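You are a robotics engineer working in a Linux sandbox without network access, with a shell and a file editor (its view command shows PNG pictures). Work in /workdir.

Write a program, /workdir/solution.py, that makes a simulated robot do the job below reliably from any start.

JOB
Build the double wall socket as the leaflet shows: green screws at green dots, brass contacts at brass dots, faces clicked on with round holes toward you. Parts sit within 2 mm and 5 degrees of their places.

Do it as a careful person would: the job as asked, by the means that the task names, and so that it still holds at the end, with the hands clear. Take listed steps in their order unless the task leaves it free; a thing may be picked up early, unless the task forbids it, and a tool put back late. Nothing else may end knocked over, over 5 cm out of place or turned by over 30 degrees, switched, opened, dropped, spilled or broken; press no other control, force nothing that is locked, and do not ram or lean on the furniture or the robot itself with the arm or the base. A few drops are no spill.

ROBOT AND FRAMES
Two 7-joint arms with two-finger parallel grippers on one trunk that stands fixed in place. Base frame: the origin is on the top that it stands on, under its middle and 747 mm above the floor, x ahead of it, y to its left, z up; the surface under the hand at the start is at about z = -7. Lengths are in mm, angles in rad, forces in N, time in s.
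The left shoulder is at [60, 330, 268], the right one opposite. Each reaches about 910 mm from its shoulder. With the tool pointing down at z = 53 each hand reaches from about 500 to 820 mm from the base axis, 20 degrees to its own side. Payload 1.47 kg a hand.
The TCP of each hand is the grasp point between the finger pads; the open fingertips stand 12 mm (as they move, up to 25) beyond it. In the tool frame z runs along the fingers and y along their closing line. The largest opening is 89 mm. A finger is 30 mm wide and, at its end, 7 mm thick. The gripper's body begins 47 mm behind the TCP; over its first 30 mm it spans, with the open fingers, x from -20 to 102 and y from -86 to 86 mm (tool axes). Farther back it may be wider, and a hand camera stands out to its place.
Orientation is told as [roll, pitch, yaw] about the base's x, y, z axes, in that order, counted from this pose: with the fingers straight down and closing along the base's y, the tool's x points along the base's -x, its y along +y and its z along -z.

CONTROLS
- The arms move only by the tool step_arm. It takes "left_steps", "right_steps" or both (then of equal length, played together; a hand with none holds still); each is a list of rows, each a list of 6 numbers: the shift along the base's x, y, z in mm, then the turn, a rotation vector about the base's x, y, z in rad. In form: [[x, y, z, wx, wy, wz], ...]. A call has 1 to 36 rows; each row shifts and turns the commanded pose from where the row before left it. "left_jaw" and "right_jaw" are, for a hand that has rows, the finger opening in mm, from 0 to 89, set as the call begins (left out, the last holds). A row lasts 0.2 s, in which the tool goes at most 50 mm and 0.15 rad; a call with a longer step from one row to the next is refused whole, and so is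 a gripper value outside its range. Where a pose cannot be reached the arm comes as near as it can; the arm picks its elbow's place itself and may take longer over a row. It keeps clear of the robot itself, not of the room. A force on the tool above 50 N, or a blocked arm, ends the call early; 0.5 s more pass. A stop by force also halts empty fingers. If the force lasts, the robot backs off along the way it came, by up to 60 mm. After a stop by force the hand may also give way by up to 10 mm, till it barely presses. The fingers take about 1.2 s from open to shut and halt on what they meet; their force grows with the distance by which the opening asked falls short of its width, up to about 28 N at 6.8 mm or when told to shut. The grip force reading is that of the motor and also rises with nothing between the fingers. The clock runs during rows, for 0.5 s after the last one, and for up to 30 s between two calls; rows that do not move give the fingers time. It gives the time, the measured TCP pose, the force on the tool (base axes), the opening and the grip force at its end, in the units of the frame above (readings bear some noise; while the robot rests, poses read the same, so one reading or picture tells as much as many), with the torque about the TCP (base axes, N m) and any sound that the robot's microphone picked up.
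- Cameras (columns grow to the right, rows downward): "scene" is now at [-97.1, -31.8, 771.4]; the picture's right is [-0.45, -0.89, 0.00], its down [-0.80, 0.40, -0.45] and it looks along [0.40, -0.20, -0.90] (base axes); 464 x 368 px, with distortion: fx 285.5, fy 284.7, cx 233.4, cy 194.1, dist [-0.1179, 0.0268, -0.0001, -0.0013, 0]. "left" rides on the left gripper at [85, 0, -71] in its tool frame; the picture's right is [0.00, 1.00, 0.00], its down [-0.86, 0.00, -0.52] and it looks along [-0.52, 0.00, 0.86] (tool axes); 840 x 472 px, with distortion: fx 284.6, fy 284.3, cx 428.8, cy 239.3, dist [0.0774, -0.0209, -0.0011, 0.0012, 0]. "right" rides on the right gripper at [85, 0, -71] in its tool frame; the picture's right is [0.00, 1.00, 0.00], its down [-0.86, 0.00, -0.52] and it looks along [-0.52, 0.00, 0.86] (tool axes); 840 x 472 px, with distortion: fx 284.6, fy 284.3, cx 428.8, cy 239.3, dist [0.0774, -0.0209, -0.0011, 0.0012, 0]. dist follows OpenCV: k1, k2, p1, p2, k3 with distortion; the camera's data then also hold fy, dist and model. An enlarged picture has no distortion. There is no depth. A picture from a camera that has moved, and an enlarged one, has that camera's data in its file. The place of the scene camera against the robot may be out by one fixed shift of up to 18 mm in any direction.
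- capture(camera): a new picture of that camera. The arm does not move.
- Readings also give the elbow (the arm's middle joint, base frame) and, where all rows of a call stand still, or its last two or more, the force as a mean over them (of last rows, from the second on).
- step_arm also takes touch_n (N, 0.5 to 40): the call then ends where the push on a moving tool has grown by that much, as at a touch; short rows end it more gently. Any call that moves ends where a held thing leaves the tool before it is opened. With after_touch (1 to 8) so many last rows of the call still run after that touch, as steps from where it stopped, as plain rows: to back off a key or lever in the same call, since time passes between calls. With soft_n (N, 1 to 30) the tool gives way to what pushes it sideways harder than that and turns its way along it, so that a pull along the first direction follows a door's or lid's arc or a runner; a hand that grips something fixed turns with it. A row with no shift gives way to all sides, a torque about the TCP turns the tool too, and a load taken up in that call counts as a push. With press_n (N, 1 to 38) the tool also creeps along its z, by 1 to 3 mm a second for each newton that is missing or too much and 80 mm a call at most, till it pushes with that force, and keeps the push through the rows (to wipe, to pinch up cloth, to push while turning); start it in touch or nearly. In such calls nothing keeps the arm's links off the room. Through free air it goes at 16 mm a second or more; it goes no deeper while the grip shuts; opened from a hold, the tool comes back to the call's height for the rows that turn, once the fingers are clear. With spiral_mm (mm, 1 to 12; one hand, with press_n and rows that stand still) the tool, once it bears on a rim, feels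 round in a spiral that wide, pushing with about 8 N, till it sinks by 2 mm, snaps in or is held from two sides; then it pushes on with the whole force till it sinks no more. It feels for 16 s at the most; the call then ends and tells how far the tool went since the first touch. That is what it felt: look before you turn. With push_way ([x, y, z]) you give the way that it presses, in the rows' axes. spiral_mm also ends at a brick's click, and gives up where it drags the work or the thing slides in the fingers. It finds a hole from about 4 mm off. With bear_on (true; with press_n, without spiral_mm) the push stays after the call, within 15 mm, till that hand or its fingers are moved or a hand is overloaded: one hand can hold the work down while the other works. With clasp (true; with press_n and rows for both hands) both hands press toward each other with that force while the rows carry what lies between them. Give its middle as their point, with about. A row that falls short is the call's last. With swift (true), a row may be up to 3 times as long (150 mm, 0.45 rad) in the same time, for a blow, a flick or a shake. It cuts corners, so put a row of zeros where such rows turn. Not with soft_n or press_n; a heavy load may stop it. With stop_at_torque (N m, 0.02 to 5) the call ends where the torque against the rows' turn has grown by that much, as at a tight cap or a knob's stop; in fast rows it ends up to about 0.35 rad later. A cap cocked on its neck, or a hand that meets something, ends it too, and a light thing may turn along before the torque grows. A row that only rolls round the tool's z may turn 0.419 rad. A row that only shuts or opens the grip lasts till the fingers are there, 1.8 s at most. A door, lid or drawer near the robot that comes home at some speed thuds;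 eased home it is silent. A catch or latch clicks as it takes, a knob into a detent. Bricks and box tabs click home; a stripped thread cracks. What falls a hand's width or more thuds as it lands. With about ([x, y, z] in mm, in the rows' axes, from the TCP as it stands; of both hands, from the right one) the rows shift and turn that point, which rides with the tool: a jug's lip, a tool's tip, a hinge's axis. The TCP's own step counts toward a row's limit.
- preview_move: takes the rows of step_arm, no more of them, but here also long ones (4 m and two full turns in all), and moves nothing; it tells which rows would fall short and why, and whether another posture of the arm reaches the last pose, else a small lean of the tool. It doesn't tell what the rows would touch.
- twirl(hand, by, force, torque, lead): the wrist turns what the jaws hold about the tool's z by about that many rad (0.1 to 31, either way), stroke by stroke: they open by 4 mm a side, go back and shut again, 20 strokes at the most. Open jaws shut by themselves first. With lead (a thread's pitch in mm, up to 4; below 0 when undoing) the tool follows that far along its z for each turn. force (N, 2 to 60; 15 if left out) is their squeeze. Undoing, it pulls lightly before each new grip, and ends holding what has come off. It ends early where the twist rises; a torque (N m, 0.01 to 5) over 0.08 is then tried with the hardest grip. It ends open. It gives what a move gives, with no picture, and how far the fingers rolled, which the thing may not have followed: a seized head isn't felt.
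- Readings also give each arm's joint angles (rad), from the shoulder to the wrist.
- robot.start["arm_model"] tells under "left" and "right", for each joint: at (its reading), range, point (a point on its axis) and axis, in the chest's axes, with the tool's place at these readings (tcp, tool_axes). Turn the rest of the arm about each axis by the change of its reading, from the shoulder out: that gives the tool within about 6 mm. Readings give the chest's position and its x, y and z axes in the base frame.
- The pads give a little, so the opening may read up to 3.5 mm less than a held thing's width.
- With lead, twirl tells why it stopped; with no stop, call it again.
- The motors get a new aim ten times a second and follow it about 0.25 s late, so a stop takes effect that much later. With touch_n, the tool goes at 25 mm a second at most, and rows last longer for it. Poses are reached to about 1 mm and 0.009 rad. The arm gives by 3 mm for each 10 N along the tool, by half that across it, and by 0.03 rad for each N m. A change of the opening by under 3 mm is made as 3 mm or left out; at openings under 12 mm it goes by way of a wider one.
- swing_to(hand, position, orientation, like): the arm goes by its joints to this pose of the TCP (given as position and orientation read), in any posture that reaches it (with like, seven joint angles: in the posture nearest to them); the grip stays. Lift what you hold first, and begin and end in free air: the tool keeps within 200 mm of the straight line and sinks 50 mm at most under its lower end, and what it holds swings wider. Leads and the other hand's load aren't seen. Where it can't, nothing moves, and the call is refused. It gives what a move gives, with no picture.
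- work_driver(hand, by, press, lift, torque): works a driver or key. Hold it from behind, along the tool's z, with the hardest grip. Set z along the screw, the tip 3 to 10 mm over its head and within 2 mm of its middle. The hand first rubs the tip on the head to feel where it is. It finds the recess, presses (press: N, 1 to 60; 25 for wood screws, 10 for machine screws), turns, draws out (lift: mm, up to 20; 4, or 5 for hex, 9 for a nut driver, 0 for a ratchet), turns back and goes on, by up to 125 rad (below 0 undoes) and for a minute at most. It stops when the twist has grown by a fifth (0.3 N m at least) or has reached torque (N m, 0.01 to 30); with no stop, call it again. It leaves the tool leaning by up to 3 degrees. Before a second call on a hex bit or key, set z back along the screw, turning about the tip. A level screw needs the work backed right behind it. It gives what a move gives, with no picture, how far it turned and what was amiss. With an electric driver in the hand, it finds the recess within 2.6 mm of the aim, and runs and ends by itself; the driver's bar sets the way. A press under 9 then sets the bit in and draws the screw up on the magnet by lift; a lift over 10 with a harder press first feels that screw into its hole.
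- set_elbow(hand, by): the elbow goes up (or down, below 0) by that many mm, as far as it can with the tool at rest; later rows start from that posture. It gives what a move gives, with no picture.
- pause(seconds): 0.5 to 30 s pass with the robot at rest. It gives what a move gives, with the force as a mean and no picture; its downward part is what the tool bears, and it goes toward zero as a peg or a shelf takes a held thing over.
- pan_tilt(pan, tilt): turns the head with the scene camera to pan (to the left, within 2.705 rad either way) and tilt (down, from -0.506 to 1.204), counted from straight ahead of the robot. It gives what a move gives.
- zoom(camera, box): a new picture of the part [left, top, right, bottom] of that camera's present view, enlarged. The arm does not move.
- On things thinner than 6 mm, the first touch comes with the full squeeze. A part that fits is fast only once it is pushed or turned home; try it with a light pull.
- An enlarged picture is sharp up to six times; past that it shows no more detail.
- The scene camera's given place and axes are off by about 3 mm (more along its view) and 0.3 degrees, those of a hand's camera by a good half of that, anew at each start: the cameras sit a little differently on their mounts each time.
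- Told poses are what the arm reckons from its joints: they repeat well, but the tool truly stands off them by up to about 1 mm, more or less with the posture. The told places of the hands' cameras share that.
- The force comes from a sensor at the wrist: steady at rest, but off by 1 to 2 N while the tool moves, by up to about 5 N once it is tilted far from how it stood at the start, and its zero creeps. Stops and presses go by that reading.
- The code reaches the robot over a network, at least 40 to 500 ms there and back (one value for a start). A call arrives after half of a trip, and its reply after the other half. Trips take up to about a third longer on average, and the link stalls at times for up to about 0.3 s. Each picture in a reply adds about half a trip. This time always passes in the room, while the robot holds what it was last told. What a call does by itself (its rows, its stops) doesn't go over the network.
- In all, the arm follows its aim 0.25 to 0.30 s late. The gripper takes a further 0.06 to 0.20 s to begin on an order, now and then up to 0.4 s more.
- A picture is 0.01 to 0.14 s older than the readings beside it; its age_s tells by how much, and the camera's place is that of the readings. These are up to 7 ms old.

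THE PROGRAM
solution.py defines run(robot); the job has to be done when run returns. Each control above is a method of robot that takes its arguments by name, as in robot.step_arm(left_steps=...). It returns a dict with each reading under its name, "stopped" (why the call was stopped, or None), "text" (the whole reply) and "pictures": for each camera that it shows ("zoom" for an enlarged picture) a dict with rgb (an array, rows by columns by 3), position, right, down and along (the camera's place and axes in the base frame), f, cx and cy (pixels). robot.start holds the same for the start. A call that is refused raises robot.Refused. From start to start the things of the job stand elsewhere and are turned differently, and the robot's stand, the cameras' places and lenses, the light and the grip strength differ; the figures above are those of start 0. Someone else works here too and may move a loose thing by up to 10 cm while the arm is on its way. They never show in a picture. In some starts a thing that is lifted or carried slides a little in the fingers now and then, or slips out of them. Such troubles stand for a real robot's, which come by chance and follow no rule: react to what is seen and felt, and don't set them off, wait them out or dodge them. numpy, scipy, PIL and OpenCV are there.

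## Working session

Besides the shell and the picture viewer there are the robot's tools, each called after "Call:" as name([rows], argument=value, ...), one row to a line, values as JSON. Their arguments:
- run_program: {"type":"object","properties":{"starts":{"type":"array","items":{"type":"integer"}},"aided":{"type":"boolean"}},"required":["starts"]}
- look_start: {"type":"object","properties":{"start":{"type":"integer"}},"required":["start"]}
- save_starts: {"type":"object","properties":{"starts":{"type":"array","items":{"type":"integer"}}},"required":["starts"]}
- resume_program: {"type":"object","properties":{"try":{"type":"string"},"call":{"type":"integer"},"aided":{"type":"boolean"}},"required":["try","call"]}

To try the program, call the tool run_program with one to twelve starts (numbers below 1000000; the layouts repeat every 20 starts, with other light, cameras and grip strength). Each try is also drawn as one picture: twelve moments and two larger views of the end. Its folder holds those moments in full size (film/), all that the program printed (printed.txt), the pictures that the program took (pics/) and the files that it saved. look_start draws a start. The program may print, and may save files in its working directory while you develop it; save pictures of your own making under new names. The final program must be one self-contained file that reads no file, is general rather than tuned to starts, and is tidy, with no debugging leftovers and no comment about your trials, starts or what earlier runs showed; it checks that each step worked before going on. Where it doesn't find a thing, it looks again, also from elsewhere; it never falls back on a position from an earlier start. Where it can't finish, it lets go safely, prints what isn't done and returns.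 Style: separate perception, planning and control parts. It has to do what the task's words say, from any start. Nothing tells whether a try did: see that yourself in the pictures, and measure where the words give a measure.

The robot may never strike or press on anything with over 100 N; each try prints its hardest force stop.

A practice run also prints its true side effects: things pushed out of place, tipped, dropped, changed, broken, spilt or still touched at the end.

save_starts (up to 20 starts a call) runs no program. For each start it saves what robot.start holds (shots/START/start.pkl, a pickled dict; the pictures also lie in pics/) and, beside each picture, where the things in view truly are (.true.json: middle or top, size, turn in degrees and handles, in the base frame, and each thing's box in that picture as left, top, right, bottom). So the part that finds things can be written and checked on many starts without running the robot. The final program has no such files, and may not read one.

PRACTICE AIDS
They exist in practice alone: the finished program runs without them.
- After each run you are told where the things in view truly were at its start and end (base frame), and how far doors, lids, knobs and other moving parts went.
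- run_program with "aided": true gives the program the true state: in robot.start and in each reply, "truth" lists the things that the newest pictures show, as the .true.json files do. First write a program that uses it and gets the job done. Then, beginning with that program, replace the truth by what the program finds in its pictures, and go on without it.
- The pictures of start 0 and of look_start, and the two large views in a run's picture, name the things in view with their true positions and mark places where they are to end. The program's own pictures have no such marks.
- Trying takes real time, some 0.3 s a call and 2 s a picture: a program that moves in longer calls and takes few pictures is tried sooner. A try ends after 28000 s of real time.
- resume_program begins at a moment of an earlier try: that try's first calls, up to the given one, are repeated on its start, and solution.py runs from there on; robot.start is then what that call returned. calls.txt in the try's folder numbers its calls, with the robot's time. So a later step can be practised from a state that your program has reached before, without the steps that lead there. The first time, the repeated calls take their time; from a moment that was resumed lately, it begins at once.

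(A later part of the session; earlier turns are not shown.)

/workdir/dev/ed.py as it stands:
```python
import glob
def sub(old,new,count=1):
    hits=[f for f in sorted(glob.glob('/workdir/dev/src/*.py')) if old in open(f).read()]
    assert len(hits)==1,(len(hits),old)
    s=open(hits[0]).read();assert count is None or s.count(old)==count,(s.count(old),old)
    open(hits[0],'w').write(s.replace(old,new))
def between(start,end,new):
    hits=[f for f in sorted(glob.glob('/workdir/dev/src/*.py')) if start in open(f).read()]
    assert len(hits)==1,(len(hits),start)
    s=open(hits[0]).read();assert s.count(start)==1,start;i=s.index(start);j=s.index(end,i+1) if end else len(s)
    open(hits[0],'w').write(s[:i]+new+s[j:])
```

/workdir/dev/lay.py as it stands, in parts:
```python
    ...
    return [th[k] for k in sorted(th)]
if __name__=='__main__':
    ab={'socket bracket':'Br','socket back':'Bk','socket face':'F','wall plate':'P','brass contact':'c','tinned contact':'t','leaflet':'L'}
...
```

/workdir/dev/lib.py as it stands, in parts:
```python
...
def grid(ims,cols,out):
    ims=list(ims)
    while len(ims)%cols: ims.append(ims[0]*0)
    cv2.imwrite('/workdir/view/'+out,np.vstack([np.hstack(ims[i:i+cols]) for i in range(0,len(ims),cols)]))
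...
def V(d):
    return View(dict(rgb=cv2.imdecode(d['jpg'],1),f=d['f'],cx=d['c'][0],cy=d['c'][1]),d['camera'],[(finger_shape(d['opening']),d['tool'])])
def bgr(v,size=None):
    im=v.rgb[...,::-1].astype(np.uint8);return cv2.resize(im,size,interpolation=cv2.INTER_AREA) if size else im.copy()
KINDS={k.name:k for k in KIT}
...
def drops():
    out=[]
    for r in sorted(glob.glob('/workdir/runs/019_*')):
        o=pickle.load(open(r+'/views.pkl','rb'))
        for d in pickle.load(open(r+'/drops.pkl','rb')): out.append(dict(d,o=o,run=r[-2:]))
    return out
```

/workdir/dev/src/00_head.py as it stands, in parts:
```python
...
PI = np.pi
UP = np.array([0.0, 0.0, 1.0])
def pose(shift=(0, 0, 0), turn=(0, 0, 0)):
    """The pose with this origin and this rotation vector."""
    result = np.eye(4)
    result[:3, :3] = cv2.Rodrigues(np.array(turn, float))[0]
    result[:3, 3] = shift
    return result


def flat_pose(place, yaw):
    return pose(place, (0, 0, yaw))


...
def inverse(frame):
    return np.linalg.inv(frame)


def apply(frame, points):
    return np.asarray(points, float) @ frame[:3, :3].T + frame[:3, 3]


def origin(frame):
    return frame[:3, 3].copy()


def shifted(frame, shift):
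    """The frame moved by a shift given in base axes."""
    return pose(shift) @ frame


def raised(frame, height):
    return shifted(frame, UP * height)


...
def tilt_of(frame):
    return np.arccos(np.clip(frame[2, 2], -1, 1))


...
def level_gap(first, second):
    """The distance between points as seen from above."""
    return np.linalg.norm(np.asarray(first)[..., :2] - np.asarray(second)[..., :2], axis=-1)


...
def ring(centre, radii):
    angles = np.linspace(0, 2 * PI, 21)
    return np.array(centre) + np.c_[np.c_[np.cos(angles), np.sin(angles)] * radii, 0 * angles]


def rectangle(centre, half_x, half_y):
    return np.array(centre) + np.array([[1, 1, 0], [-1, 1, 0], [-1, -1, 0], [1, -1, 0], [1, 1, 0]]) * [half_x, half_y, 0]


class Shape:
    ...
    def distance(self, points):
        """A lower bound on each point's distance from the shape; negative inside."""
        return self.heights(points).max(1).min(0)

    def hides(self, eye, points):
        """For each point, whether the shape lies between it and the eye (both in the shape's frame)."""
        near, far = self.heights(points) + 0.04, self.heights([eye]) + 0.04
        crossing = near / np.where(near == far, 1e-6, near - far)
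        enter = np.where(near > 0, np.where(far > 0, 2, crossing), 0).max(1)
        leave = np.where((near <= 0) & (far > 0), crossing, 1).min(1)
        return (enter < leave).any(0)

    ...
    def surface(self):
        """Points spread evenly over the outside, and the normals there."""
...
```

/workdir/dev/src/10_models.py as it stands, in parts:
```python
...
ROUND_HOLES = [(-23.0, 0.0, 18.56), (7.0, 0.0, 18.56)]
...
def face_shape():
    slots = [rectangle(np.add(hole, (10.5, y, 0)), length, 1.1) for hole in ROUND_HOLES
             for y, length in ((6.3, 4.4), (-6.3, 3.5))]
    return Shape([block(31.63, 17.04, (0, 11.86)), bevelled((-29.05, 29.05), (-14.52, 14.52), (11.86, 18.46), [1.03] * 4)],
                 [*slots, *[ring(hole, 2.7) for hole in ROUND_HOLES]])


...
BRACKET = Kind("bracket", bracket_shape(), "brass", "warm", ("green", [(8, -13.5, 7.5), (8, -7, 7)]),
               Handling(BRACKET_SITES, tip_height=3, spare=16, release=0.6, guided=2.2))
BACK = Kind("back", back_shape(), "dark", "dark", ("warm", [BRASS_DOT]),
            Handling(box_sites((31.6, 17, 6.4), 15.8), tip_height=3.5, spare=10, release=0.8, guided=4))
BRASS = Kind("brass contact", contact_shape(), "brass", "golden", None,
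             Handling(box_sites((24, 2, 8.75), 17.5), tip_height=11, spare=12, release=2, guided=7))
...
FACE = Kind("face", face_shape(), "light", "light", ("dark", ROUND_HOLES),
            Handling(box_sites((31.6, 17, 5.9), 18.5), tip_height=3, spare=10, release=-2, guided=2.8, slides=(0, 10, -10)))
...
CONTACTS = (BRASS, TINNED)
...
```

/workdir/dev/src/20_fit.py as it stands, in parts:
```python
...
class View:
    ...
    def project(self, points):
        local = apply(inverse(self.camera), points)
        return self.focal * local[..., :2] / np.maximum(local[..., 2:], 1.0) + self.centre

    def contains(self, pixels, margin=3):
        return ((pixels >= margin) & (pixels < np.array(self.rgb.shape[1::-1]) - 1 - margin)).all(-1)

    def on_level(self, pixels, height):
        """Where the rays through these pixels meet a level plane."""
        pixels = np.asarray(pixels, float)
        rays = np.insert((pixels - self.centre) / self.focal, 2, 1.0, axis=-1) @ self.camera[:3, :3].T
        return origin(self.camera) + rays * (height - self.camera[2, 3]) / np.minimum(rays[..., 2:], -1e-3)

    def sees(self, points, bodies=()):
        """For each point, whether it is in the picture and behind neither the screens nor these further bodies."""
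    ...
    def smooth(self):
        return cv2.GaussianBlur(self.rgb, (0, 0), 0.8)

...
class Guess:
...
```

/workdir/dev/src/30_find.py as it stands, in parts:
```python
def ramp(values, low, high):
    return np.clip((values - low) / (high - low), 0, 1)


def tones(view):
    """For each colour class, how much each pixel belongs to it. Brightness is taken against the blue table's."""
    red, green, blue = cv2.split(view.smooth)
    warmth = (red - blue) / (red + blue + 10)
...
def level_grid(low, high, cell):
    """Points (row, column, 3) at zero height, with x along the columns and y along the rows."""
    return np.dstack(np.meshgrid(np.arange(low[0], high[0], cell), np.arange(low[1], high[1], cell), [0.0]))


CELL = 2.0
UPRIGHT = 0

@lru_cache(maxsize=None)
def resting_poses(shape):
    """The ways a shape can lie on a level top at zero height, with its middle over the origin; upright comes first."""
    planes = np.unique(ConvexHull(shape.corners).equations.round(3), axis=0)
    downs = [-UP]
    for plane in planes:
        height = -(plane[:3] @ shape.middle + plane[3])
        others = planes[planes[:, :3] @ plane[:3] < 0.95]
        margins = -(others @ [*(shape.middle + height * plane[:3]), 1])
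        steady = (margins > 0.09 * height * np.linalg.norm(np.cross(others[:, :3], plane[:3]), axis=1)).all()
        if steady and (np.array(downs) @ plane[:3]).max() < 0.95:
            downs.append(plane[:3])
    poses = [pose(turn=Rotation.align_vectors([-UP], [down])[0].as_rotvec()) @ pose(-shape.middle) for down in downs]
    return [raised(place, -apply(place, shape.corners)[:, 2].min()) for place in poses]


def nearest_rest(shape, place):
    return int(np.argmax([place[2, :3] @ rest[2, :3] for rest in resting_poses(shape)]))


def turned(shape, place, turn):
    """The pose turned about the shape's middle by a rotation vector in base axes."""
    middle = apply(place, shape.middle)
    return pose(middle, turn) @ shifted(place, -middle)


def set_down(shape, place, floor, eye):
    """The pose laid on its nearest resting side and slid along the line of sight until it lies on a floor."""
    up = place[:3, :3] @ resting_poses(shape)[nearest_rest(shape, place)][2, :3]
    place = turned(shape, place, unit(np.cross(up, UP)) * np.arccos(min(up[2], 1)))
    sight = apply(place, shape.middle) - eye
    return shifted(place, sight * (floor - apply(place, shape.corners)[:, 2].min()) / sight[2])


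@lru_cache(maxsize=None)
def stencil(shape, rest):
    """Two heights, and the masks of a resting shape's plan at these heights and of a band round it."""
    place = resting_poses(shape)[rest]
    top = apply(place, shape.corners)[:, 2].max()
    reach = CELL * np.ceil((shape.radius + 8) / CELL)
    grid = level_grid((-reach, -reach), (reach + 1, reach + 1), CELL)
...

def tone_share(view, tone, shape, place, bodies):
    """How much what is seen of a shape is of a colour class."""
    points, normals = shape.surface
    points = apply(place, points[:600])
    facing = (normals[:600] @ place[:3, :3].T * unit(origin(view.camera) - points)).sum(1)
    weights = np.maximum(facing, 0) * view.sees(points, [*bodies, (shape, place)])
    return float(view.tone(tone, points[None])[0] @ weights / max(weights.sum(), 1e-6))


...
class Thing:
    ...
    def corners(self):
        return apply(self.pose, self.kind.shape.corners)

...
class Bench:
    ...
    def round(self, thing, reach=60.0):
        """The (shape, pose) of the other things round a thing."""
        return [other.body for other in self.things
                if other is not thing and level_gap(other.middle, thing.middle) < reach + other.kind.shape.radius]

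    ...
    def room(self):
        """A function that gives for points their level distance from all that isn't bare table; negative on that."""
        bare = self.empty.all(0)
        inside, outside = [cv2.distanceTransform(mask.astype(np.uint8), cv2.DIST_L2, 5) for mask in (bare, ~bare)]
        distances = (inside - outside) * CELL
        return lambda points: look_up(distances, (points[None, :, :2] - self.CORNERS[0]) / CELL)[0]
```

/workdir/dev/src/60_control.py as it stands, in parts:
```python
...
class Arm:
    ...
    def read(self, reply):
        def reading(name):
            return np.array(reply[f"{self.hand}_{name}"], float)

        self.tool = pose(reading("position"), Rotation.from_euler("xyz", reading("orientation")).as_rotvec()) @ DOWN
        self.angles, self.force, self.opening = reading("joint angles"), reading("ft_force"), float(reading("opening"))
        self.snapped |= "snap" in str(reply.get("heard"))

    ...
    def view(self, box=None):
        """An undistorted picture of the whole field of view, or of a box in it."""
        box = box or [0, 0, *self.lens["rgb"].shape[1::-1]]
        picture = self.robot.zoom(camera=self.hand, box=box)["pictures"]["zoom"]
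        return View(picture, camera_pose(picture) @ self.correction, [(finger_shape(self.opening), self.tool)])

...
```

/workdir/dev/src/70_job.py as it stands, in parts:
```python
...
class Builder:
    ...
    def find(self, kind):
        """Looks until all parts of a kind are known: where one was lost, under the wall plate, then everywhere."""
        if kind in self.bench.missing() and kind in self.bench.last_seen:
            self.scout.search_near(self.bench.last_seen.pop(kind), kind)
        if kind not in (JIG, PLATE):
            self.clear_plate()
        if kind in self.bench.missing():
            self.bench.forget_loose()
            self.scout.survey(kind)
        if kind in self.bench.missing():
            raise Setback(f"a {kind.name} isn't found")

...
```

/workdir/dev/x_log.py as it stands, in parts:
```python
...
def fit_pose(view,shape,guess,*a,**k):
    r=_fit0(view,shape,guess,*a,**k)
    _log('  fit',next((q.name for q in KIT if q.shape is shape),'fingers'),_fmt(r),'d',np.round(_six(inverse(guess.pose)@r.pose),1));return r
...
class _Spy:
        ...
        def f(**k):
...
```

View /workdir/view/a.png

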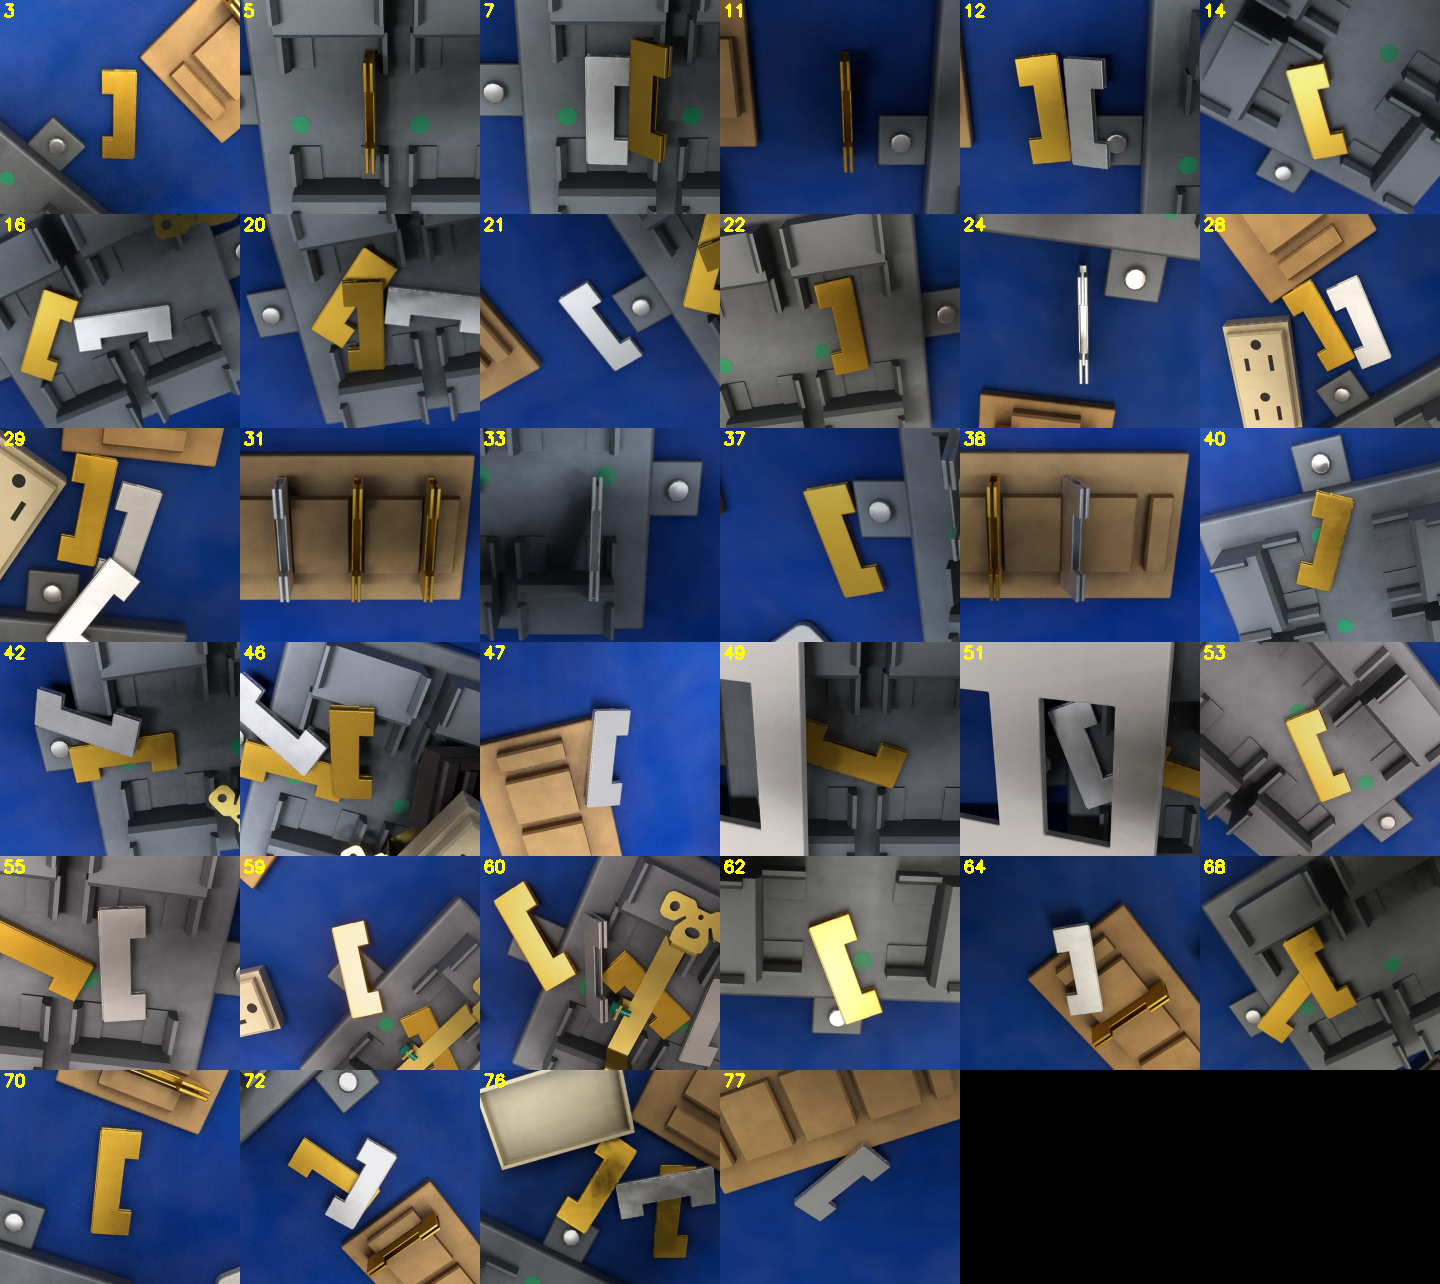

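```bash
cd /workdir/dev; cat > t.py <<'E'
from lib import *
D=drops();ims=[]
for n,d in enumerate(D):
    t=d['truth']
    if 'contact' not in d['kind'] and (t['tilt'] not in (0,180) or n in(2,74,71)):
        im=bgr(V(d['o'][d['idx'][0]+2]),(380,214))[:,70:310].copy();cv2.putText(im,str(n),(3,16),0,.55,(0,255,255),2);ims.append(im)
grid(ims,6,'a.png')
for k in (BRACKET,BRASS,BACK,FACE): print(k.name,[r[2,:3].round(2).tolist() for r in resting_poses(k.shape)])
E
python3 t.py
```

```text
bracket [[0.0, 0.0, 1.0], [0.13, 0.81, 0.56], [0.0, 1.0, 0.0], [-0.0, 0.0, -1.0], [0.0, -0.87, 0.49]]
brass contact [[0.0, 0.0, 1.0], [0.0, 1.0, 0.0], [-0.0, 0.0, -1.0], [0.0, -1.0, 0.0]]
back [[0.0, 0.0, 1.0], [1.0, 0.0, 0.0], [0.0, 1.0, 0.0], [-0.0, 0.0, -1.0], [0.0, -1.0, 0.0], [-1.0, 0.0, 0.0]]
face [[0.0, 0.0, 1.0], [0.0, 1.0, 0.0], [0.0, 0.91, -0.41], [-0.0, 0.0, -1.0], [0.0, -0.91, -0.41], [0.0, -1.0, 0.0]]
```

View /workdir/view/a.png

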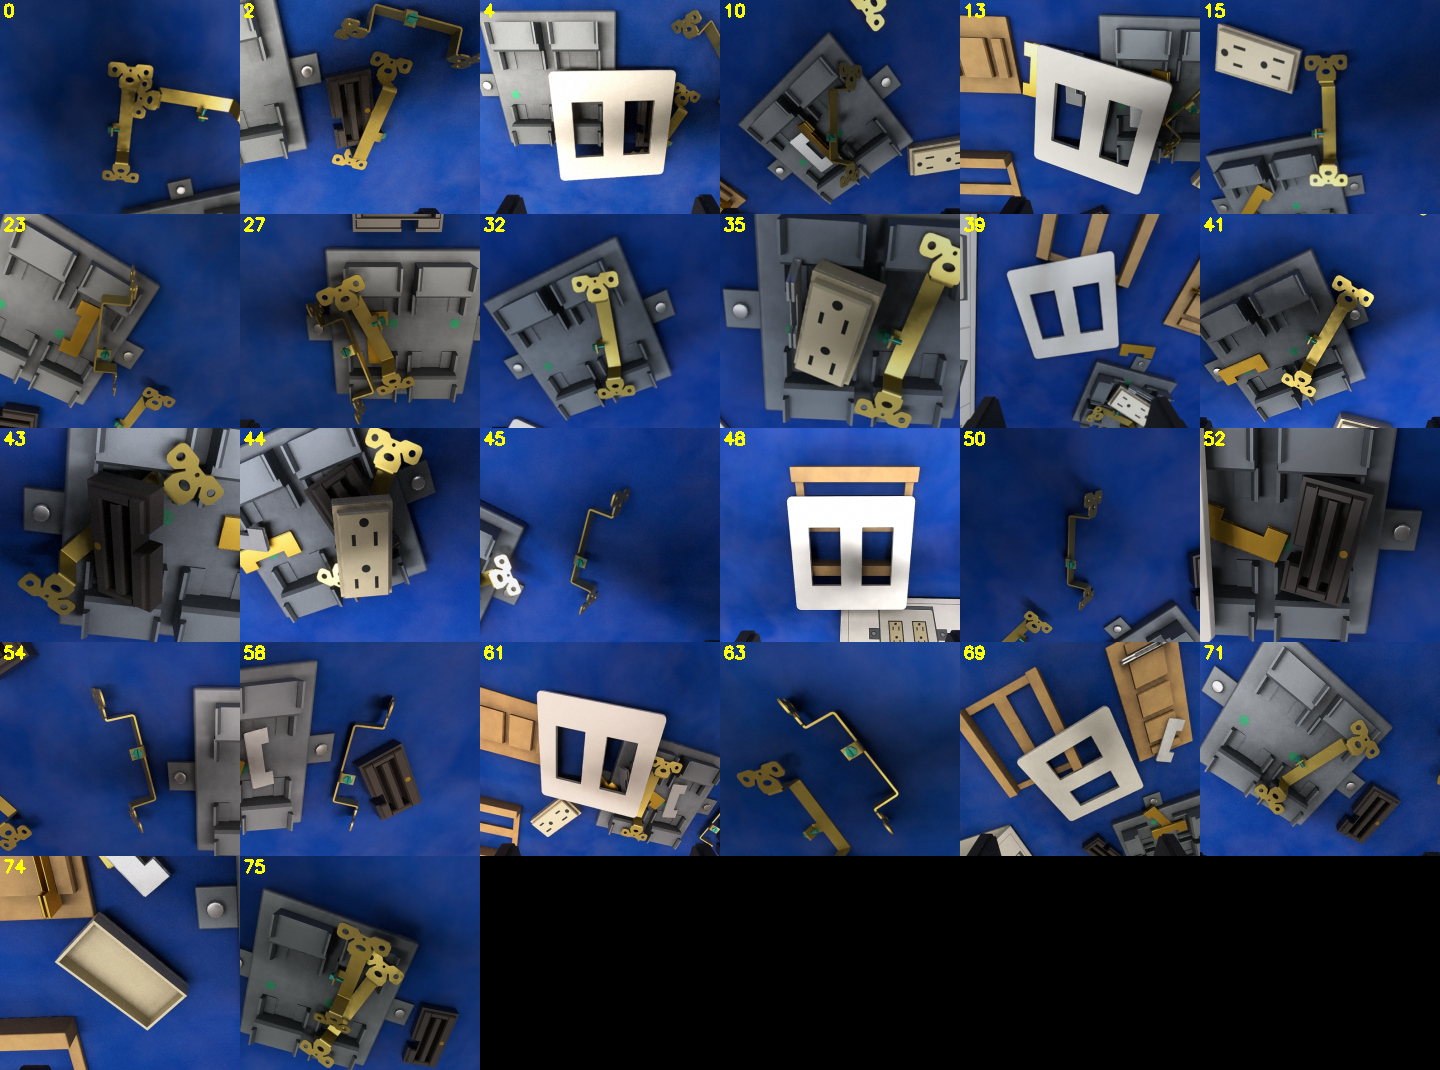

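```bash
cd /workdir/dev; nproc; cat > hunt.py <<'E'
from lib import *
BINS=12
def edge_maps(view, scale, blur=2.0):
    """For each of BINS directions, how near each pixel is to an edge that runs that way."""
    dx, dy = view.slopes
    strongest = np.argmax(dx * dx + dy * dy, axis=-1)[..., None]
    contrast = 40 / (view.grain + 0.012 * view.smooth.mean(-1))
    dx, dy = [np.take_along_axis(slope, strongest, -1)[..., 0] * contrast for slope in (dx, dy)]
    edges = cv2.Canny(dx.astype(np.int16), dy.astype(np.int16), LO, HI, L2gradient=True) > 0
    angles = np.arctan2(dx, -dy)
    distances = np.array([cv2.distanceTransform(1 - (edges & (np.abs(np.sin(angles - way)) < 0.2)).astype(np.uint8), cv2.DIST_L2, 3)
            for way in np.arange(BINS) * PI / BINS])
    maps = np.exp(-0.5 * np.minimum(distances / (blur * scale),8) ** 2)
    return maps - CL * maps.mean(0)
LO,HI,CL,TW=40,80,.7,.3
def trawl(view, kind, centre, reach=80):
    shape, eye = kind.shape, origin(view.camera)
    scale = view.focal / np.linalg.norm(centre - eye)
    stride = max(1,round(2.2*scale))
    maps = edge_maps(view, scale)
    maps = np.concatenate([maps, [view.tones[kind.tone]]])[:, ::stride, ::stride]
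    half = int(30*scale/stride)+1; pad=2*half+1
    windows = np.lib.stride_tricks.sliding_window_view(np.pad(maps, ((0,0),(pad,pad),(pad,pad))), (pad,pad), (1,2))
    pick = np.random.default_rng(0).permutation(len(shape.edges[0]))[:130]
    local, tangents = shape.edges[0][pick], shape.edges[1][pick]
    skin = shape.surface[0][:20]
    found = []
    for roll, yaw in itertools.product(np.radians(np.arange(0, 360, 30)), np.arange(0, PI if kind in CONTACTS else 2*PI, 6/shape.radius)):
        lying = flat_pose((0,0,0), yaw) @ pose(turn=(roll,0,0)) @ pose(-shape.middle)
        lying = raised(lying, -apply(lying, shape.corners)[:, 2].min())
        for x, y in itertools.product((-55,0,55),repeat=2):
            pix = view.project(centre) + np.array([x,y])*scale
            seen=None
            for height in (3, 20):
                place = shifted(lying, view.on_level(pix, centre[2]+height))
                if seen is None: seen = ~shape.hides(apply(inverse(place), eye), local)
                pixels = view.project(apply(place, np.vstack([local[seen], skin])))
                n=seen.sum()
                along = view.project(apply(place, local[seen] + tangents[seen])) - pixels[:n]
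                bins = np.r_[np.round(np.arctan2(along[:,1], along[:,0]) * BINS / PI).astype(int) % BINS,[BINS]*len(skin)]
                cells = np.clip(np.round(pixels / stride).astype(int) + pad-half, 0, np.array(windows.shape[2:0:-1])-1)
                scores = np.tensordot(np.r_[[1/n]*n,[TW/len(skin)]*len(skin)].astype(np.float32), windows[bins, cells[:,1], cells[:,0]],1)
                r, c = np.unravel_index(scores.argmax(), scores.shape)
                middle = apply(place, shape.middle)
                to = view.on_level(view.project(middle) + (np.array([c, r]) - half) * stride, middle[2])
                found.append((scores[r, c], shifted(place, to - middle)))
    found.sort(key=lambda item: -item[0])
    kept=[]
    for s,p in found[:600]:
        if all(np.abs(view.project(apply(p,skin))-view.project(apply(q,skin))).max()>4*scale for _,q in kept): kept.append((s,p))
        if len(kept)==30: break
    return kept
def ttilt(kind,t): return 180-t['tilt'] if kind is BRACKET else t['tilt']
def ok(view,kind,p,t,tol=4,at=12):
    m=apply(p,kind.shape.middle);m2=view.on_level(view.project(m),t['centre'][2])
    return level_gap(m2,t['centre'])<tol and abs(np.degrees(tilt_of(p))-ttilt(kind,t))<at
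def job(a):
    n,k=a;d=D[n]
    if k>=len(d['idx']): return None
    kind=KINDS[d['kind']];e=d['o'][d['idx'][k]+1];v=V(e);t0=time.time()
    bodies=[(KINDS[nm].shape,p) for nm,p,s in e['things'] if level_gap(origin(p),d['point'])<150]
    centre=np.r_[d['point'][:2],e['table']]
    if level_gap(d['truth']['centre'],centre)>72: v=V(d['o'][d['idx'][k]]);centre[:2]=np.array(d['truth']['centre'][:2])+20
    c=trawl(v,kind,centre);t1=time.time()
    others=[t for t in e['truth'] if t['name'].split()[-1]==d['kind'].split()[-1] and 'zinc' not in t['name'] and level_gap(t['centre'],d['truth']['centre'])>3]
    c=[x for x in c if not any(ok(v,kind,x[1],t,6,999) for t in others)]
    r0=next((i for i,(s,p) in enumerate(c) if ok(v,kind,p,d['truth'],7,30)),-1)
    fits=[fit_pose(v,kind.shape,Guess(p,(2.5,2.5,2.5,.2,.2,.1),10),[],90) for s,p in c]
    fits=[f for f in fits if not any(ok(v,kind,f.pose,t,6,999) for t in others)]
    fits.sort(key=lambda f:-f.support)
    r1=next((i for i,f in enumerate(fits) if ok(v,kind,f.pose,d['truth'])),-1)
    false=max([f.support for f in fits if not ok(v,kind,f.pose,d['truth'],10,999)],default=0)
    return n,k,d['kind'][:6],d['truth']['tilt'],r0,r1,round(fits[r1].support,2) if r1>=0 else 0,round(fits[0].support,2) if fits else 0,round(false,2),round(t1-t0,1),round(time.time()-t1,1),fits[r1].pose if r1>=0 else None
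if __name__=='__main__':
    import multiprocessing as mp
    cv2.setNumThreads(1);D=drops()
    R=[r for r in mp.Pool().map(job,[(n,0) for n,d in enumerate(D) if d['kind']!='wall plate'],1) if r]
    pickle.dump(R,open('hunt.pkl','wb'))
    for r in R:
        if r[5]!=0: print(r[:-1])
    print(len(R),sum(r[5]==0 for r in R),np.mean([r[9:11] for r in R],0));print([r[4] for r in R]);print(sorted((r[6],r[8]) for r in R if r[5]==0))
E
export OMP_NUM_THREADS=1 OPENBLAS_NUM_THREADS=1; time python3 hunt.py
```

```text
2
(1, 0, 'back', 0, 0, 5, 0.62, 0.71, 0.44, 2.2, 0.4)
(7, 0, 'tinned', 85, 8, -1, 0, 0.62, 0.62, 0.8, 0.3)
(8, 0, 'back', 0, 1, 4, 0.63, 0.69, 0, 2.2, 0.4)
(9, 0, 'face', 0, 2, 5, 0.75, 0.92, 0.58, 1.9, 0.3)
(11, 0, 'brass ', 0, -1, -1, 0, 0.69, 0.53, 0.7, 0.3)
(12, 0, 'tinned', 64, 16, 2, 0.57, 0.63, 0.63, 0.8, 0.2)
(14, 0, 'brass ', 85, 2, 3, 0.61, 0.71, 0.71, 0.8, 0.2)
(17, 0, 'back', 0, 0, 5, 0.53, 0.68, 0.47, 2.0, 0.2)
(18, 0, 'face', 0, 2, 12, 0.65, 0.87, 0.66, 1.9, 0.3)
(20, 0, 'brass ', 88, 0, 1, 0.53, 0.58, 0.58, 0.8, 0.2)
(21, 0, 'tinned', 90, 8, -1, 0, 0.59, 0.59, 0.8, 0.2)
(24, 0, 'tinned', 0, -1, -1, 0, 0.63, 0.59, 0.8, 0.3)
(25, 0, 'back', 0, 0, 2, 0.68, 0.7, 0.59, 2.0, 0.4)
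(26, 0, 'face', 0, 3, 5, 0.77, 0.86, 0.61, 1.8, 0.3)
(28, 0, 'brass ', 90, 23, -1, 0, 0.71, 0.7, 0.8, 0.2)
(29, 0, 'tinned', 90, -1, -1, 0, 0.67, 0.67, 0.8, 0.2)
(33, 0, 'tinned', 25, 5, 5, 0.59, 0.62, 0.59, 0.8, 0.2)
(34, 0, 'back', 0, 1, 7, 0.57, 0.7, 0.51, 2.1, 0.4)
(35, 0, 'face', 22, 4, 18, 0.4, 0.67, 0.57, 1.8, 0.3)
(38, 0, 'tinned', 21, 1, 1, 0.58, 0.59, 0.59, 0.7, 0.3)
(42, 0, 'tinned', 90, -1, -1, 0, 0.61, 0.61, 0.7, 0.2)
(43, 0, 'back', 36, 2, 1, 0.49, 0.53, 0.53, 2.0, 0.4)
(44, 0, 'face', 5, 8, 4, 0.71, 0.74, 0.72, 1.8, 0.3)
(45, 0, 'bracke', 120, -1, -1, 0, 0.32, 0.32, 3.2, 0.5)
(46, 0, 'brass ', 85, 15, 1, 0.57, 0.58, 0.58, 0.8, 0.1)
(49, 0, 'brass ', 90, -1, -1, 0, 0.5, 0.5, 0.7, 0.3)
(51, 0, 'tinned', 90, -1, -1, 0, 0.6, 0.6, 0.8, 0.3)
(55, 0, 'tinned', 94, -1, -1, 0, 0.6, 0.6, 0.7, 0.3)
(56, 0, 'back', 0, 1, 2, 0.65, 0.66, 0, 2.0, 0.4)
(57, 0, 'face', 0, 1, 4, 0.79, 0.92, 0.61, 1.8, 0.3)
(60, 0, 'tinned', 23, 9, 2, 0.6, 0.62, 0.62, 0.7, 0.2)
(65, 0, 'back', 0, 1, 2, 0.58, 0.65, 0.57, 2.0, 0.4)
(66, 0, 'face', 0, 1, 7, 0.75, 0.93, 0.56, 1.9, 0.3)
(68, 0, 'brass ', 90, 3, 2, 0.67, 0.78, 0.78, 0.8, 0.2)
(73, 0, 'back', 0, 0, 3, 0.6, 0.68, 0, 2.1, 0.5)
(75, 0, 'bracke', 153, -1, -1, 0, 0.31, 0.31, 3.5, 0.4)
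(76, 0, 'brass ', 90, -1, -1, 0, 0.57, 0.57, 0.8, 0.3)
71 34 [1.74 0.31]
[5, 0, 0, 0, 0, 0, 8, 1, 2, 0, -1, 16, 2, 4, 9, 0, 2, 1, 0, 8, 1, 0, -1, 0, 3, 2, 23, -1, 3, 0, 5, 1, 4, 0, 1, 1, 0, 0, -1, 2, 8, -1, 15, 1, -1, 0, -1, 3, 0, 0, -1, 1, 1, 0, 5, 9, 2, 0, -1, 1, 1, 0, 3, 2, 0, 2, 0, 0, -1, -1, 3]
[(0.53, 0.42), (0.55, 0.48), (0.57, 0.35), (0.58, 0.58), (0.6, 0.36), (0.61, 0.57), (0.62, 0.62), (0.63, 0.25), (0.63, 0.34), (0.63, 0.52), (0.63, 0.52), (0.65, 0.28), (0.65, 0.52), (0.67, 0.3), (0.67, 0.52), (0.68, 0.35), (0.68, 0.57), (0.69, 0.37), (0.69, 0.42), (0.69, 0.59), (0.69, 0.63), (0.71, 0.47), (0.71, 0.59), (0.71, 0.61), (0.73, 0.47), (0.73, 0.48), (0.75, 0.36), (0.75, 0.38), (0.76, 0.6), (0.77, 0.58), (0.78, 0.38), (0.79, 0.44), (0.85, 0.68), (0.86, 0)]
real	1m13.286s
user	2m23.256s
sys	0m1.717s
```

```bash
cd /workdir/dev; python3 - <<'E'
s=open('hunt.py').read()
i=s.index('def edge_maps');j=s.index('def ttilt')
s=s[:i]+'''def edge_maps(view, scale, bodies):
    dx, dy = view.slopes
    strongest = np.argmax(dx * dx + dy * dy, axis=-1)[..., None]
    contrast = 40 / (view.grain + 0.012 * view.smooth.mean(-1))
    dx, dy = [np.take_along_axis(slope, strongest, -1)[..., 0] * contrast for slope in (dx, dy)]
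    edges = cv2.Canny(dx.astype(np.int16), dy.astype(np.int16), LO, HI, L2gradient=True) > 0
    angles = np.arctan2(dx, -dy)
    known = np.zeros((BINS, *edges.shape), np.uint8)
    for shape, place in bodies:
        points, tangents = shape.edges
        seen = view.sees(apply(place, points), bodies)
        ends = np.stack([view.project(apply(place, points[seen] + side * tangents[seen])) for side in (-1.5, 1.5)], 1)
        along = ends[:,1]-ends[:,0]
        for way in range(BINS):
            cv2.polylines(known[way], ends[np.abs(np.sin(np.arctan2(along[:,1],along[:,0]) - way*PI/BINS)) < .4].round().astype(np.int32), False, 1, max(2,round(2*scale)))
    def nearness(mask):
        return np.exp(-0.5 * np.minimum(cv2.distanceTransform(1 - mask.astype(np.uint8), cv2.DIST_L2, 3) / (BL * scale), 8) ** 2)
    masks = [edges & (np.abs(np.sin(angles - way)) < 0.2) for way in np.arange(BINS) * PI / BINS]
    maps = np.array([KW * nearness(mask) + (1-KW) * nearness(mask & (old == 0)) for mask, old in zip(masks, known)])
    return maps - CL * maps.mean(0)
import os
LO,HI,CL,TW,KW,BL,ST,RS=[float(os.environ.get(k,v)) for k,v in dict(LO=40,HI=80,CL=.7,TW=.3,KW=.4,BL=1.6,ST=1.8,RS=30).items()]
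def trawl(view, kind, centre, bodies):
    shape, eye = kind.shape, origin(view.camera)
    scale = view.focal / np.linalg.norm(centre - eye)
    stride = max(1,round(ST*scale))
    maps = edge_maps(view, scale, bodies)
    tone = (view.tones[kind.tone] + view.tones[kind.proof]) / 2
    maps = np.concatenate([maps, [tone - 0.7*cv2.blur(tone, (int(50*scale),)*2)]])[:, ::stride, ::stride]
    half = int(30*scale/stride)+1; pad=2*half+1
    windows = np.lib.stride_tricks.sliding_window_view(np.pad(maps, ((0,0),(pad,pad),(pad,pad))), (pad,pad), (1,2))
    pick = np.random.default_rng(0).permutation(len(shape.edges[0]))[:240]
    local, tangents = shape.edges[0][pick], shape.edges[1][pick]
    skin = shape.surface[0][:20]
    found = []
    for roll, yaw in itertools.product(np.radians(np.arange(0, 360, RS)), np.arange(0, PI if kind in CONTACTS else 2*PI, 4.5/shape.radius)):
        lying = flat_pose((0,0,0), yaw) @ pose(turn=(roll,0,0)) @ pose(-shape.middle)
        lying = raised(lying, -apply(lying, shape.corners)[:, 2].min())
        for x, y in itertools.product((-55,0,55),repeat=2):
            pix = view.project(centre) + np.array([x,y])*scale
            seen=None
            for height in (3, 20):
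                place = shifted(lying, view.on_level(pix, centre[2]+height))
                if seen is None: seen = ~shape.hides(apply(inverse(place), eye), local)
                pixels = view.project(apply(place, local[seen]))
                along = view.project(apply(place, local[seen] + tangents[seen])) - pixels
                bins = np.round(np.arctan2(along[:,1], along[:,0]) * BINS / PI).astype(int) % BINS
                u = np.unique((pixels//(4*scale))@[BINS,BINS*1000]+bins,return_index=True)[1]
                u = u[np.linalg.norm(along[u],axis=1)>.5*scale];n=len(u)
                pixels=np.vstack([pixels[u],view.project(apply(place,skin))]);bins=np.r_[bins[u],[BINS]*len(skin)]
                cells = np.clip(np.round(pixels / stride).astype(int) + pad-half, 0, np.array(windows.shape[2:0:-1])-1)
                scores = np.tensordot(np.r_[[1/(n+15)]*n,[TW/len(skin)]*len(skin)].astype(np.float32), windows[bins, cells[:,1], cells[:,0]],1)
                r, c = np.unravel_index(scores.argmax(), scores.shape)
                middle = apply(place, shape.middle)
                to = view.on_level(view.project(middle) + (np.array([c, r]) - half) * stride, middle[2])
                found.append((scores[r, c], shifted(place, to - middle)))
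    found.sort(key=lambda item: -item[0])
    kept=[]
    for s,p in found[:600]:
        if all(np.abs(view.project(apply(p,skin))-view.project(apply(q,skin))).max()>4*scale for _,q in kept): kept.append((s,p))
        if len(kept)==30: break
    return kept
'''+s[j:]
i=s.index('    c=trawl(v,kind,centre)');j=s.index("if __name__")
s=s[:i]+'''    others=[t for t in e['truth'] if t['name'].split()[-1]==d['kind'].split()[-1] and 'zinc' not in t['name'] and level_gap(t['centre'],d['truth']['centre'])>3]
    c=trawl(v,kind,centre,bodies,lambda p:not any(ok(v,kind,p,t,13,999) for t in others) or ok(v,kind,p,d['truth'],4,20));t1=time.time()
    r0=next((i for i,(s,p) in enumerate(c) if ok(v,kind,p,d['truth'],7,32)),-1)
    return n,k,d['kind'][:6],d['truth']['tilt'],r0,t1-t0,c
if __name__=='__main__':
    import multiprocessing as mp
    cv2.setNumThreads(1);D=drops()
    R=[r for r in mp.Pool().map(job,[(n,k) for n,d in enumerate(D) for k in (0,1) if d['kind']!='wall plate' and sys.argv[1] in d['kind']],1) if r]
    pickle.dump(R,open('hunt.pkl','wb'))
    r=np.array([x[4] for x in R]);print(len(R),'top1',(r==0).sum(),'top5',((r>=0)&(r<5)).sum(),'top30',(r>=0).sum(),f't{np.mean([x[5] for x in R]):.1f}',[(x[0],x[1],x[4]) for x in R if not 0<=x[4]<8])
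'''
s=s.replace("def trawl(view, kind, centre, bodies):","def trawl(view, kind, centre, bodies, allowed):").replace("for s,p in found[:600]:\n        if all(","for s,p in found[:900]:\n        if allowed(p) and all(")
open('hunt.py','w').write(s)
E
export OMP_NUM_THREADS=1 OPENBLAS_NUM_THREADS=1; python3 hunt.py contact; for e in CL=.3 "LO=25 HI=55" "LO=60 HI=130" TW=.15 KW=.1 BL=1.2; do echo $e; env $e python3 hunt.py contact; done
```

```text
68 top1 53 top5 63 top30 65 t1.1 [(33, 1, -1), (42, 0, -1), (42, 1, -1), (51, 0, 14)]
CL=.3
68 top1 54 top5 64 top30 65 t1.2 [(33, 1, -1), (42, 0, -1), (42, 1, -1), (51, 0, 9)]
LO=25 HI=55
68 top1 52 top5 61 top30 65 t1.2 [(33, 1, -1), (42, 0, -1), (42, 1, -1), (51, 0, 21)]
LO=60 HI=130
68 top1 52 top5 63 top30 65 t1.3 [(33, 1, -1), (42, 0, -1), (42, 1, -1), (51, 0, 9)]
TW=.15
68 top1 45 top5 59 top30 67 t1.4 [(29, 1, 8), (33, 1, -1), (42, 0, 20), (42, 1, 9), (51, 0, 15)]
KW=.1
68 top1 50 top5 63 top30 65 t1.4 [(33, 1, -1), (42, 0, -1), (42, 1, -1), (51, 0, 16)]
BL=1.2
68 top1 51 top5 63 top30 65 t1.3 [(33, 1, -1), (42, 0, -1), (42, 1, -1), (51, 0, 12)]
```

```bash
cd /workdir/dev; cat > e.py <<'E'
from ed import *
between("@lru_cache(maxsize=None)\ndef stencil","def tone_share",'''@lru_cache(maxsize=None)
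def stencil(shape):
    """Two heights, and the masks of a shape's plan at these heights and of a band round it."""
    reach = CELL * np.ceil((shape.radius + 8) / CELL)
    grid = level_grid((-reach, -reach), (reach + 1, reach + 1), CELL)
    bottom = shape.corners[:, 2].min()
    heights = np.linspace(0.4, np.ptp(shape.corners[:, 2]) - 0.4, 20)
    solid = np.array([shape.distance(grid.reshape(-1, 3) + UP * (bottom + height)) < 0.5 for height in heights])
    solid = solid.reshape(20, *grid.shape[:2])
    outside = distance_from(solid.any(0)) * CELL
    masks = [solid[:3].any(0), solid[-4:].any(0), (outside > 2.5) & (outside < 7.5)]
    return (heights[1], heights[-2]), [(mask / mask.sum()).astype(np.float32) for mask in masks]


def spot(view, kind, floor):
    """Rough poses at which the colours in a picture fit a thing that stands upright at this height, the best first."""
    shape, eye = kind.shape, origin(view.camera)
    heights, masks = stencil(shape)
    rows, columns = view.rgb.shape[:2]
    ground = view.on_level([(0, 0), (columns, 0), (0, rows), (columns, rows)], floor)[:, :2]
    reach = 1.15 * (eye[2] - floor) + shape.radius
    grid = level_grid(np.maximum(ground.min(0), eye[:2] - reach), np.minimum(ground.max(0), eye[:2] + reach), CELL)
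    low, high = [view.tone(kind.tone, grid + UP * (floor + height)) for height in heights]
    layers = [0.5 * low, 0.5 * high, -np.minimum(low, high)]
    yaws = np.arange(0, 180, 7.5)
    turns = [cv2.getRotationMatrix2D((len(masks[0]) // 2,) * 2, -yaw, 1) for yaw in yaws]
    scores = np.array([sum(cv2.filter2D(layer, -1, cv2.warpAffine(mask, turn, mask.shape))
                           for layer, mask in zip(layers, masks)) for turn in turns])
    best = scores.max(0) * view.contains(view.project(grid + UP * floor))
    found = []
    while best.max() > 0.55 and len(found) < 12:
        cell = np.unravel_index(best.argmax(), best.shape)
        yaw = np.radians(yaws[scores[:, cell[0], cell[1]].argmax()])
        found.append(flat_pose(grid[cell] + UP * floor, yaw) @ resting_poses(shape)[UPRIGHT])
        best[level_gap(grid, grid[cell]) < 0.7 * shape.radius] = 0
    return found


class Trawl:
    """A search for a thing that may lie on any side and on top of others, by its lines and colour in a picture.

    Lines that known bodies account for count less. Each attitude is laid on a few tiles and slid across them.
    """
    WAYS = 12  # directions of lines that are told apart
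    TILE = 55.0

    def __init__(self, view, kind, centre, bodies):
        self.view, self.shape, self.centre = view, kind.shape, centre
        self.scale = view.focal / np.linalg.norm(centre - origin(view.camera))
        self.stride = max(1, round(1.8 * self.scale))
        self.half = int(0.55 * self.TILE * self.scale / self.stride) + 1
        tone = (view.tones[kind.tone] + view.tones[kind.proof]) / 2
        maps = np.array([*self.line_maps(bodies), tone - 0.7 * cv2.blur(tone, (int(50 * self.scale),) * 2)])
        size = 2 * self.half + 1
        maps = np.pad(maps[:, ::self.stride, ::self.stride], ((0, 0), (size, size), (size, size)))
        self.windows = np.lib.stride_tricks.sliding_window_view(maps, (size, size), (1, 2))

    def way_of(self, dx, dy):
        return np.arctan2(dy, dx) * self.WAYS / PI

    def line_maps(self, bodies):
        """For each direction, how near each pixel is to a line that runs that way."""
        view = self.view
        strongest = np.argmax(np.hypot(*view.slopes), axis=-1)[..., None]
        gain = 40 / (view.grain + 0.012 * view.smooth.mean(-1))
        dx, dy = [np.take_along_axis(slope, strongest, -1)[..., 0] * gain for slope in view.slopes]
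        lines, ways = cv2.Canny(dx.astype(np.int16), dy.astype(np.int16), 40, 80, L2gradient=True) > 0, self.way_of(-dy, dx)
        strokes = np.empty((0, 2, 2))
        for shape, place in bodies:
            points, tangents = shape.edges
            ends = view.project(apply(place, np.stack([points - 1.5 * tangents, points + 1.5 * tangents], axis=1)))
            strokes = np.vstack([strokes, ends[view.sees(apply(place, points), bodies)]])
        maps = []
        for way in range(self.WAYS):
            mask = lines & (np.abs(np.sin((ways - way) * PI / self.WAYS)) < 0.2)
            like = np.abs(np.sin((self.way_of(*(strokes[:, 1] - strokes[:, 0]).T) - way) * PI / self.WAYS)) < 0.4
            new = cv2.polylines(mask.astype(np.uint8), strokes[like].round().astype(np.int32), False, 0, round(2 * self.scale) + 1)
            maps.append(sum(weight * np.exp(-0.5 * np.minimum(distance_from(found) / (1.6 * self.scale), 8) ** 2)
                            for weight, found in ((0.4, mask), (0.6, new))))
        return np.float32(maps - 0.4 * np.mean(maps, axis=0))

    def slide(self, place, points, tangents):
        """The best score of the shape, which shows these line points, within the tile round a pose, and the pose."""
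        view = self.view
        pixels = view.project(apply(place, points))
        along = view.project(apply(place, points + tangents)) - pixels
        ways = self.way_of(*along.T).round().astype(int) % self.WAYS
        apart = np.unique((pixels // (4 * self.scale)) @ [1e2, 1e6] + ways, return_index=True)[1]
        apart = apart[np.linalg.norm(along[apart], axis=1) > 0.5 * self.scale]
        pixels = np.vstack([pixels[apart], view.project(apply(place, self.shape.surface[0][:20]))])
        cells = np.clip((pixels / self.stride).round().astype(int) + self.half + 1, 0, np.array(self.windows.shape[2:0:-1]) - 1)
        weights = np.float32([1 / (len(apart) + 15)] * len(apart) + [0.011] * 20)
        scores = np.tensordot(weights, self.windows[[*ways[apart], *[self.WAYS] * 20], cells[:, 1], cells[:, 0]], 1)
        shift = (np.array(np.unravel_index(scores.argmax(), scores.shape)[::-1]) - self.half) * self.stride
        middle = apply(place, self.shape.middle)
        return scores.max(), shifted(place, view.on_level(view.project(middle) + shift, middle[2]) - middle)

    def catch(self):
        """Rough poses, the best first."""
        view, shape, found = self.view, self.shape, []
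        points, tangents = [np.random.default_rng(0).permutation(table)[:240] for table in shape.edges]
        tiles = view.project(self.centre) + np.array(list(itertools.product((-1, 0, 1), repeat=2))) * self.TILE * self.scale
        for roll, yaw in itertools.product(np.arange(12) * PI / 6, np.arange(0, 2 * PI, 4.5 / shape.radius)):
            lying = flat_pose((0, 0, 0), yaw) @ pose(turn=(roll, 0, 0)) @ pose(-shape.middle)
            lying = raised(lying, -apply(lying, shape.corners)[:, 2].min())
            for tile in tiles:
                places = [shifted(lying, view.on_level(tile, self.centre[2] + height)) for height in (3, 22)]
                seen = ~shape.hides(apply(inverse(places[0]), origin(view.camera)), points)
                found += [self.slide(place, points[seen], tangents[seen]) for place in places]
        return [place for score, place in sorted(found, key=lambda item: -item[0])[:2000] if score > 0.25]


def clusters(view, shape, places):
    """Sorts poses by where they show in a picture; of those that look alike, only the first is kept."""
    probes = np.vstack([shape.middle, shape.surface[0][:60]])
    groups = []
    for place in places:
        plan = view.on_level(view.project(apply(place, probes)), 0.0)
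        group = next((group for group in groups if level_gap(group[0][1][0], plan[0]) < 12), None)
        if group is None:
            groups.append([(place, plan)])
        elif len(group) < 8 and all(level_gap(plan, other).max() > 4 for _, other in group):
            group.append((place, plan))
    return [[place for place, _ in group] for group in groups]


''')
sub('''def ramp(values, low, high):
    return np.clip((values - low) / (high - low), 0, 1)
''','''def ramp(values, low, high):
    return np.clip((values - low) / (high - low), 0, 1)


def distance_from(mask):
    return cv2.distanceTransform((mask == 0).astype(np.uint8), cv2.DIST_L2, 5)
''')
sub('''        inside, outside = [cv2.distanceTransform(mask.astype(np.uint8), cv2.DIST_L2, 5) for mask in (bare, ~bare)]
        distances = (inside - outside) * CELL
''','''        distances = (distance_from(~bare) - distance_from(bare)) * CELL
''')
sub("[*slots, *[ring(hole, 2.7) for hole in ROUND_HOLES]])","[*slots, *[ring(hole, 2.7) for hole in ROUND_HOLES], rectangle((0, 0, -0.1), 30.1, 15.5)])")
E
python3 e.py; cat > hunt.py <<'E'
from lib import *
def ttilt(kind,t): return 180-t['tilt'] if kind is BRACKET else t['tilt']
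def ok(view,kind,p,t,tol=4,at=12):
    m=apply(p,kind.shape.middle);m2=view.on_level(view.project(m),t['centre'][2])
    return level_gap(m2,t['centre'])<tol and abs(np.degrees(tilt_of(p))-ttilt(kind,t))<at
def job(a):
    n,k=a;d=D[n]
    if k>=len(d['idx']): return None
    kind=KINDS[d['kind']];e=d['o'][d['idx'][k]+1];v=V(e);t0=time.time()
    bodies=[(KINDS[nm].shape,p) for nm,p,s in e['things'] if level_gap(origin(p),d['point'])<150]
    centre=np.r_[d['point'][:2],e['table']]
    if level_gap(d['truth']['centre'],centre)>72: v=V(d['o'][d['idx'][k]+2]);centre[:2]=np.array(d['truth']['centre'][:2])+20
    others=[t for t in e['truth'] if t['name'].split()[-1]==d['kind'].split()[-1] and 'zinc' not in t['name'] and level_gap(t['centre'],d['truth']['centre'])>3]
    c=Trawl(v,kind,centre,bodies).catch()
    c=[p for p in c if not any(ok(v,kind,p,t,13,999) for t in others) or ok(v,kind,p,d['truth'],4,20)]
    G=clusters(v,kind.shape,c)
    r0=next((i for i,g in enumerate(G) if any(ok(v,kind,p,d['truth'],7,32) for p in g)),-1)
    return n,k,d['kind'][:6],d['truth']['tilt'],r0,time.time()-t0,G[:max(10,r0+1)]
if __name__=='__main__':
    import multiprocessing as mp
    cv2.setNumThreads(1);D=drops()
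    R=[r for r in mp.Pool().map(job,[(n,k) for n,d in enumerate(D) for k in (0,1) if sys.argv[1] in d['kind']],1) if r]
    pickle.dump(R,open('hunt.pkl','wb'))
    r=np.array([x[4] for x in R]);print(len(R),'top1',(r==0).sum(),'top5',((r>=0)&(r<5)).sum(),'any',(r>=0).sum(),f't{np.mean([x[5] for x in R]):.1f}',[(x[0],x[1],x[4]) for x in R if not 0<=x[4]<3])
E
export OMP_NUM_THREADS=1 OPENBLAS_NUM_THREADS=1; time python3 hunt.py ""
```

```text
156 top1 145 top5 153 any 154 t4.1 [(24, 0, -1), (33, 1, 10), (35, 1, -1), (42, 1, 3)]
real	5m17.297s
user	10m17.276s
sys	0m6.864s
```

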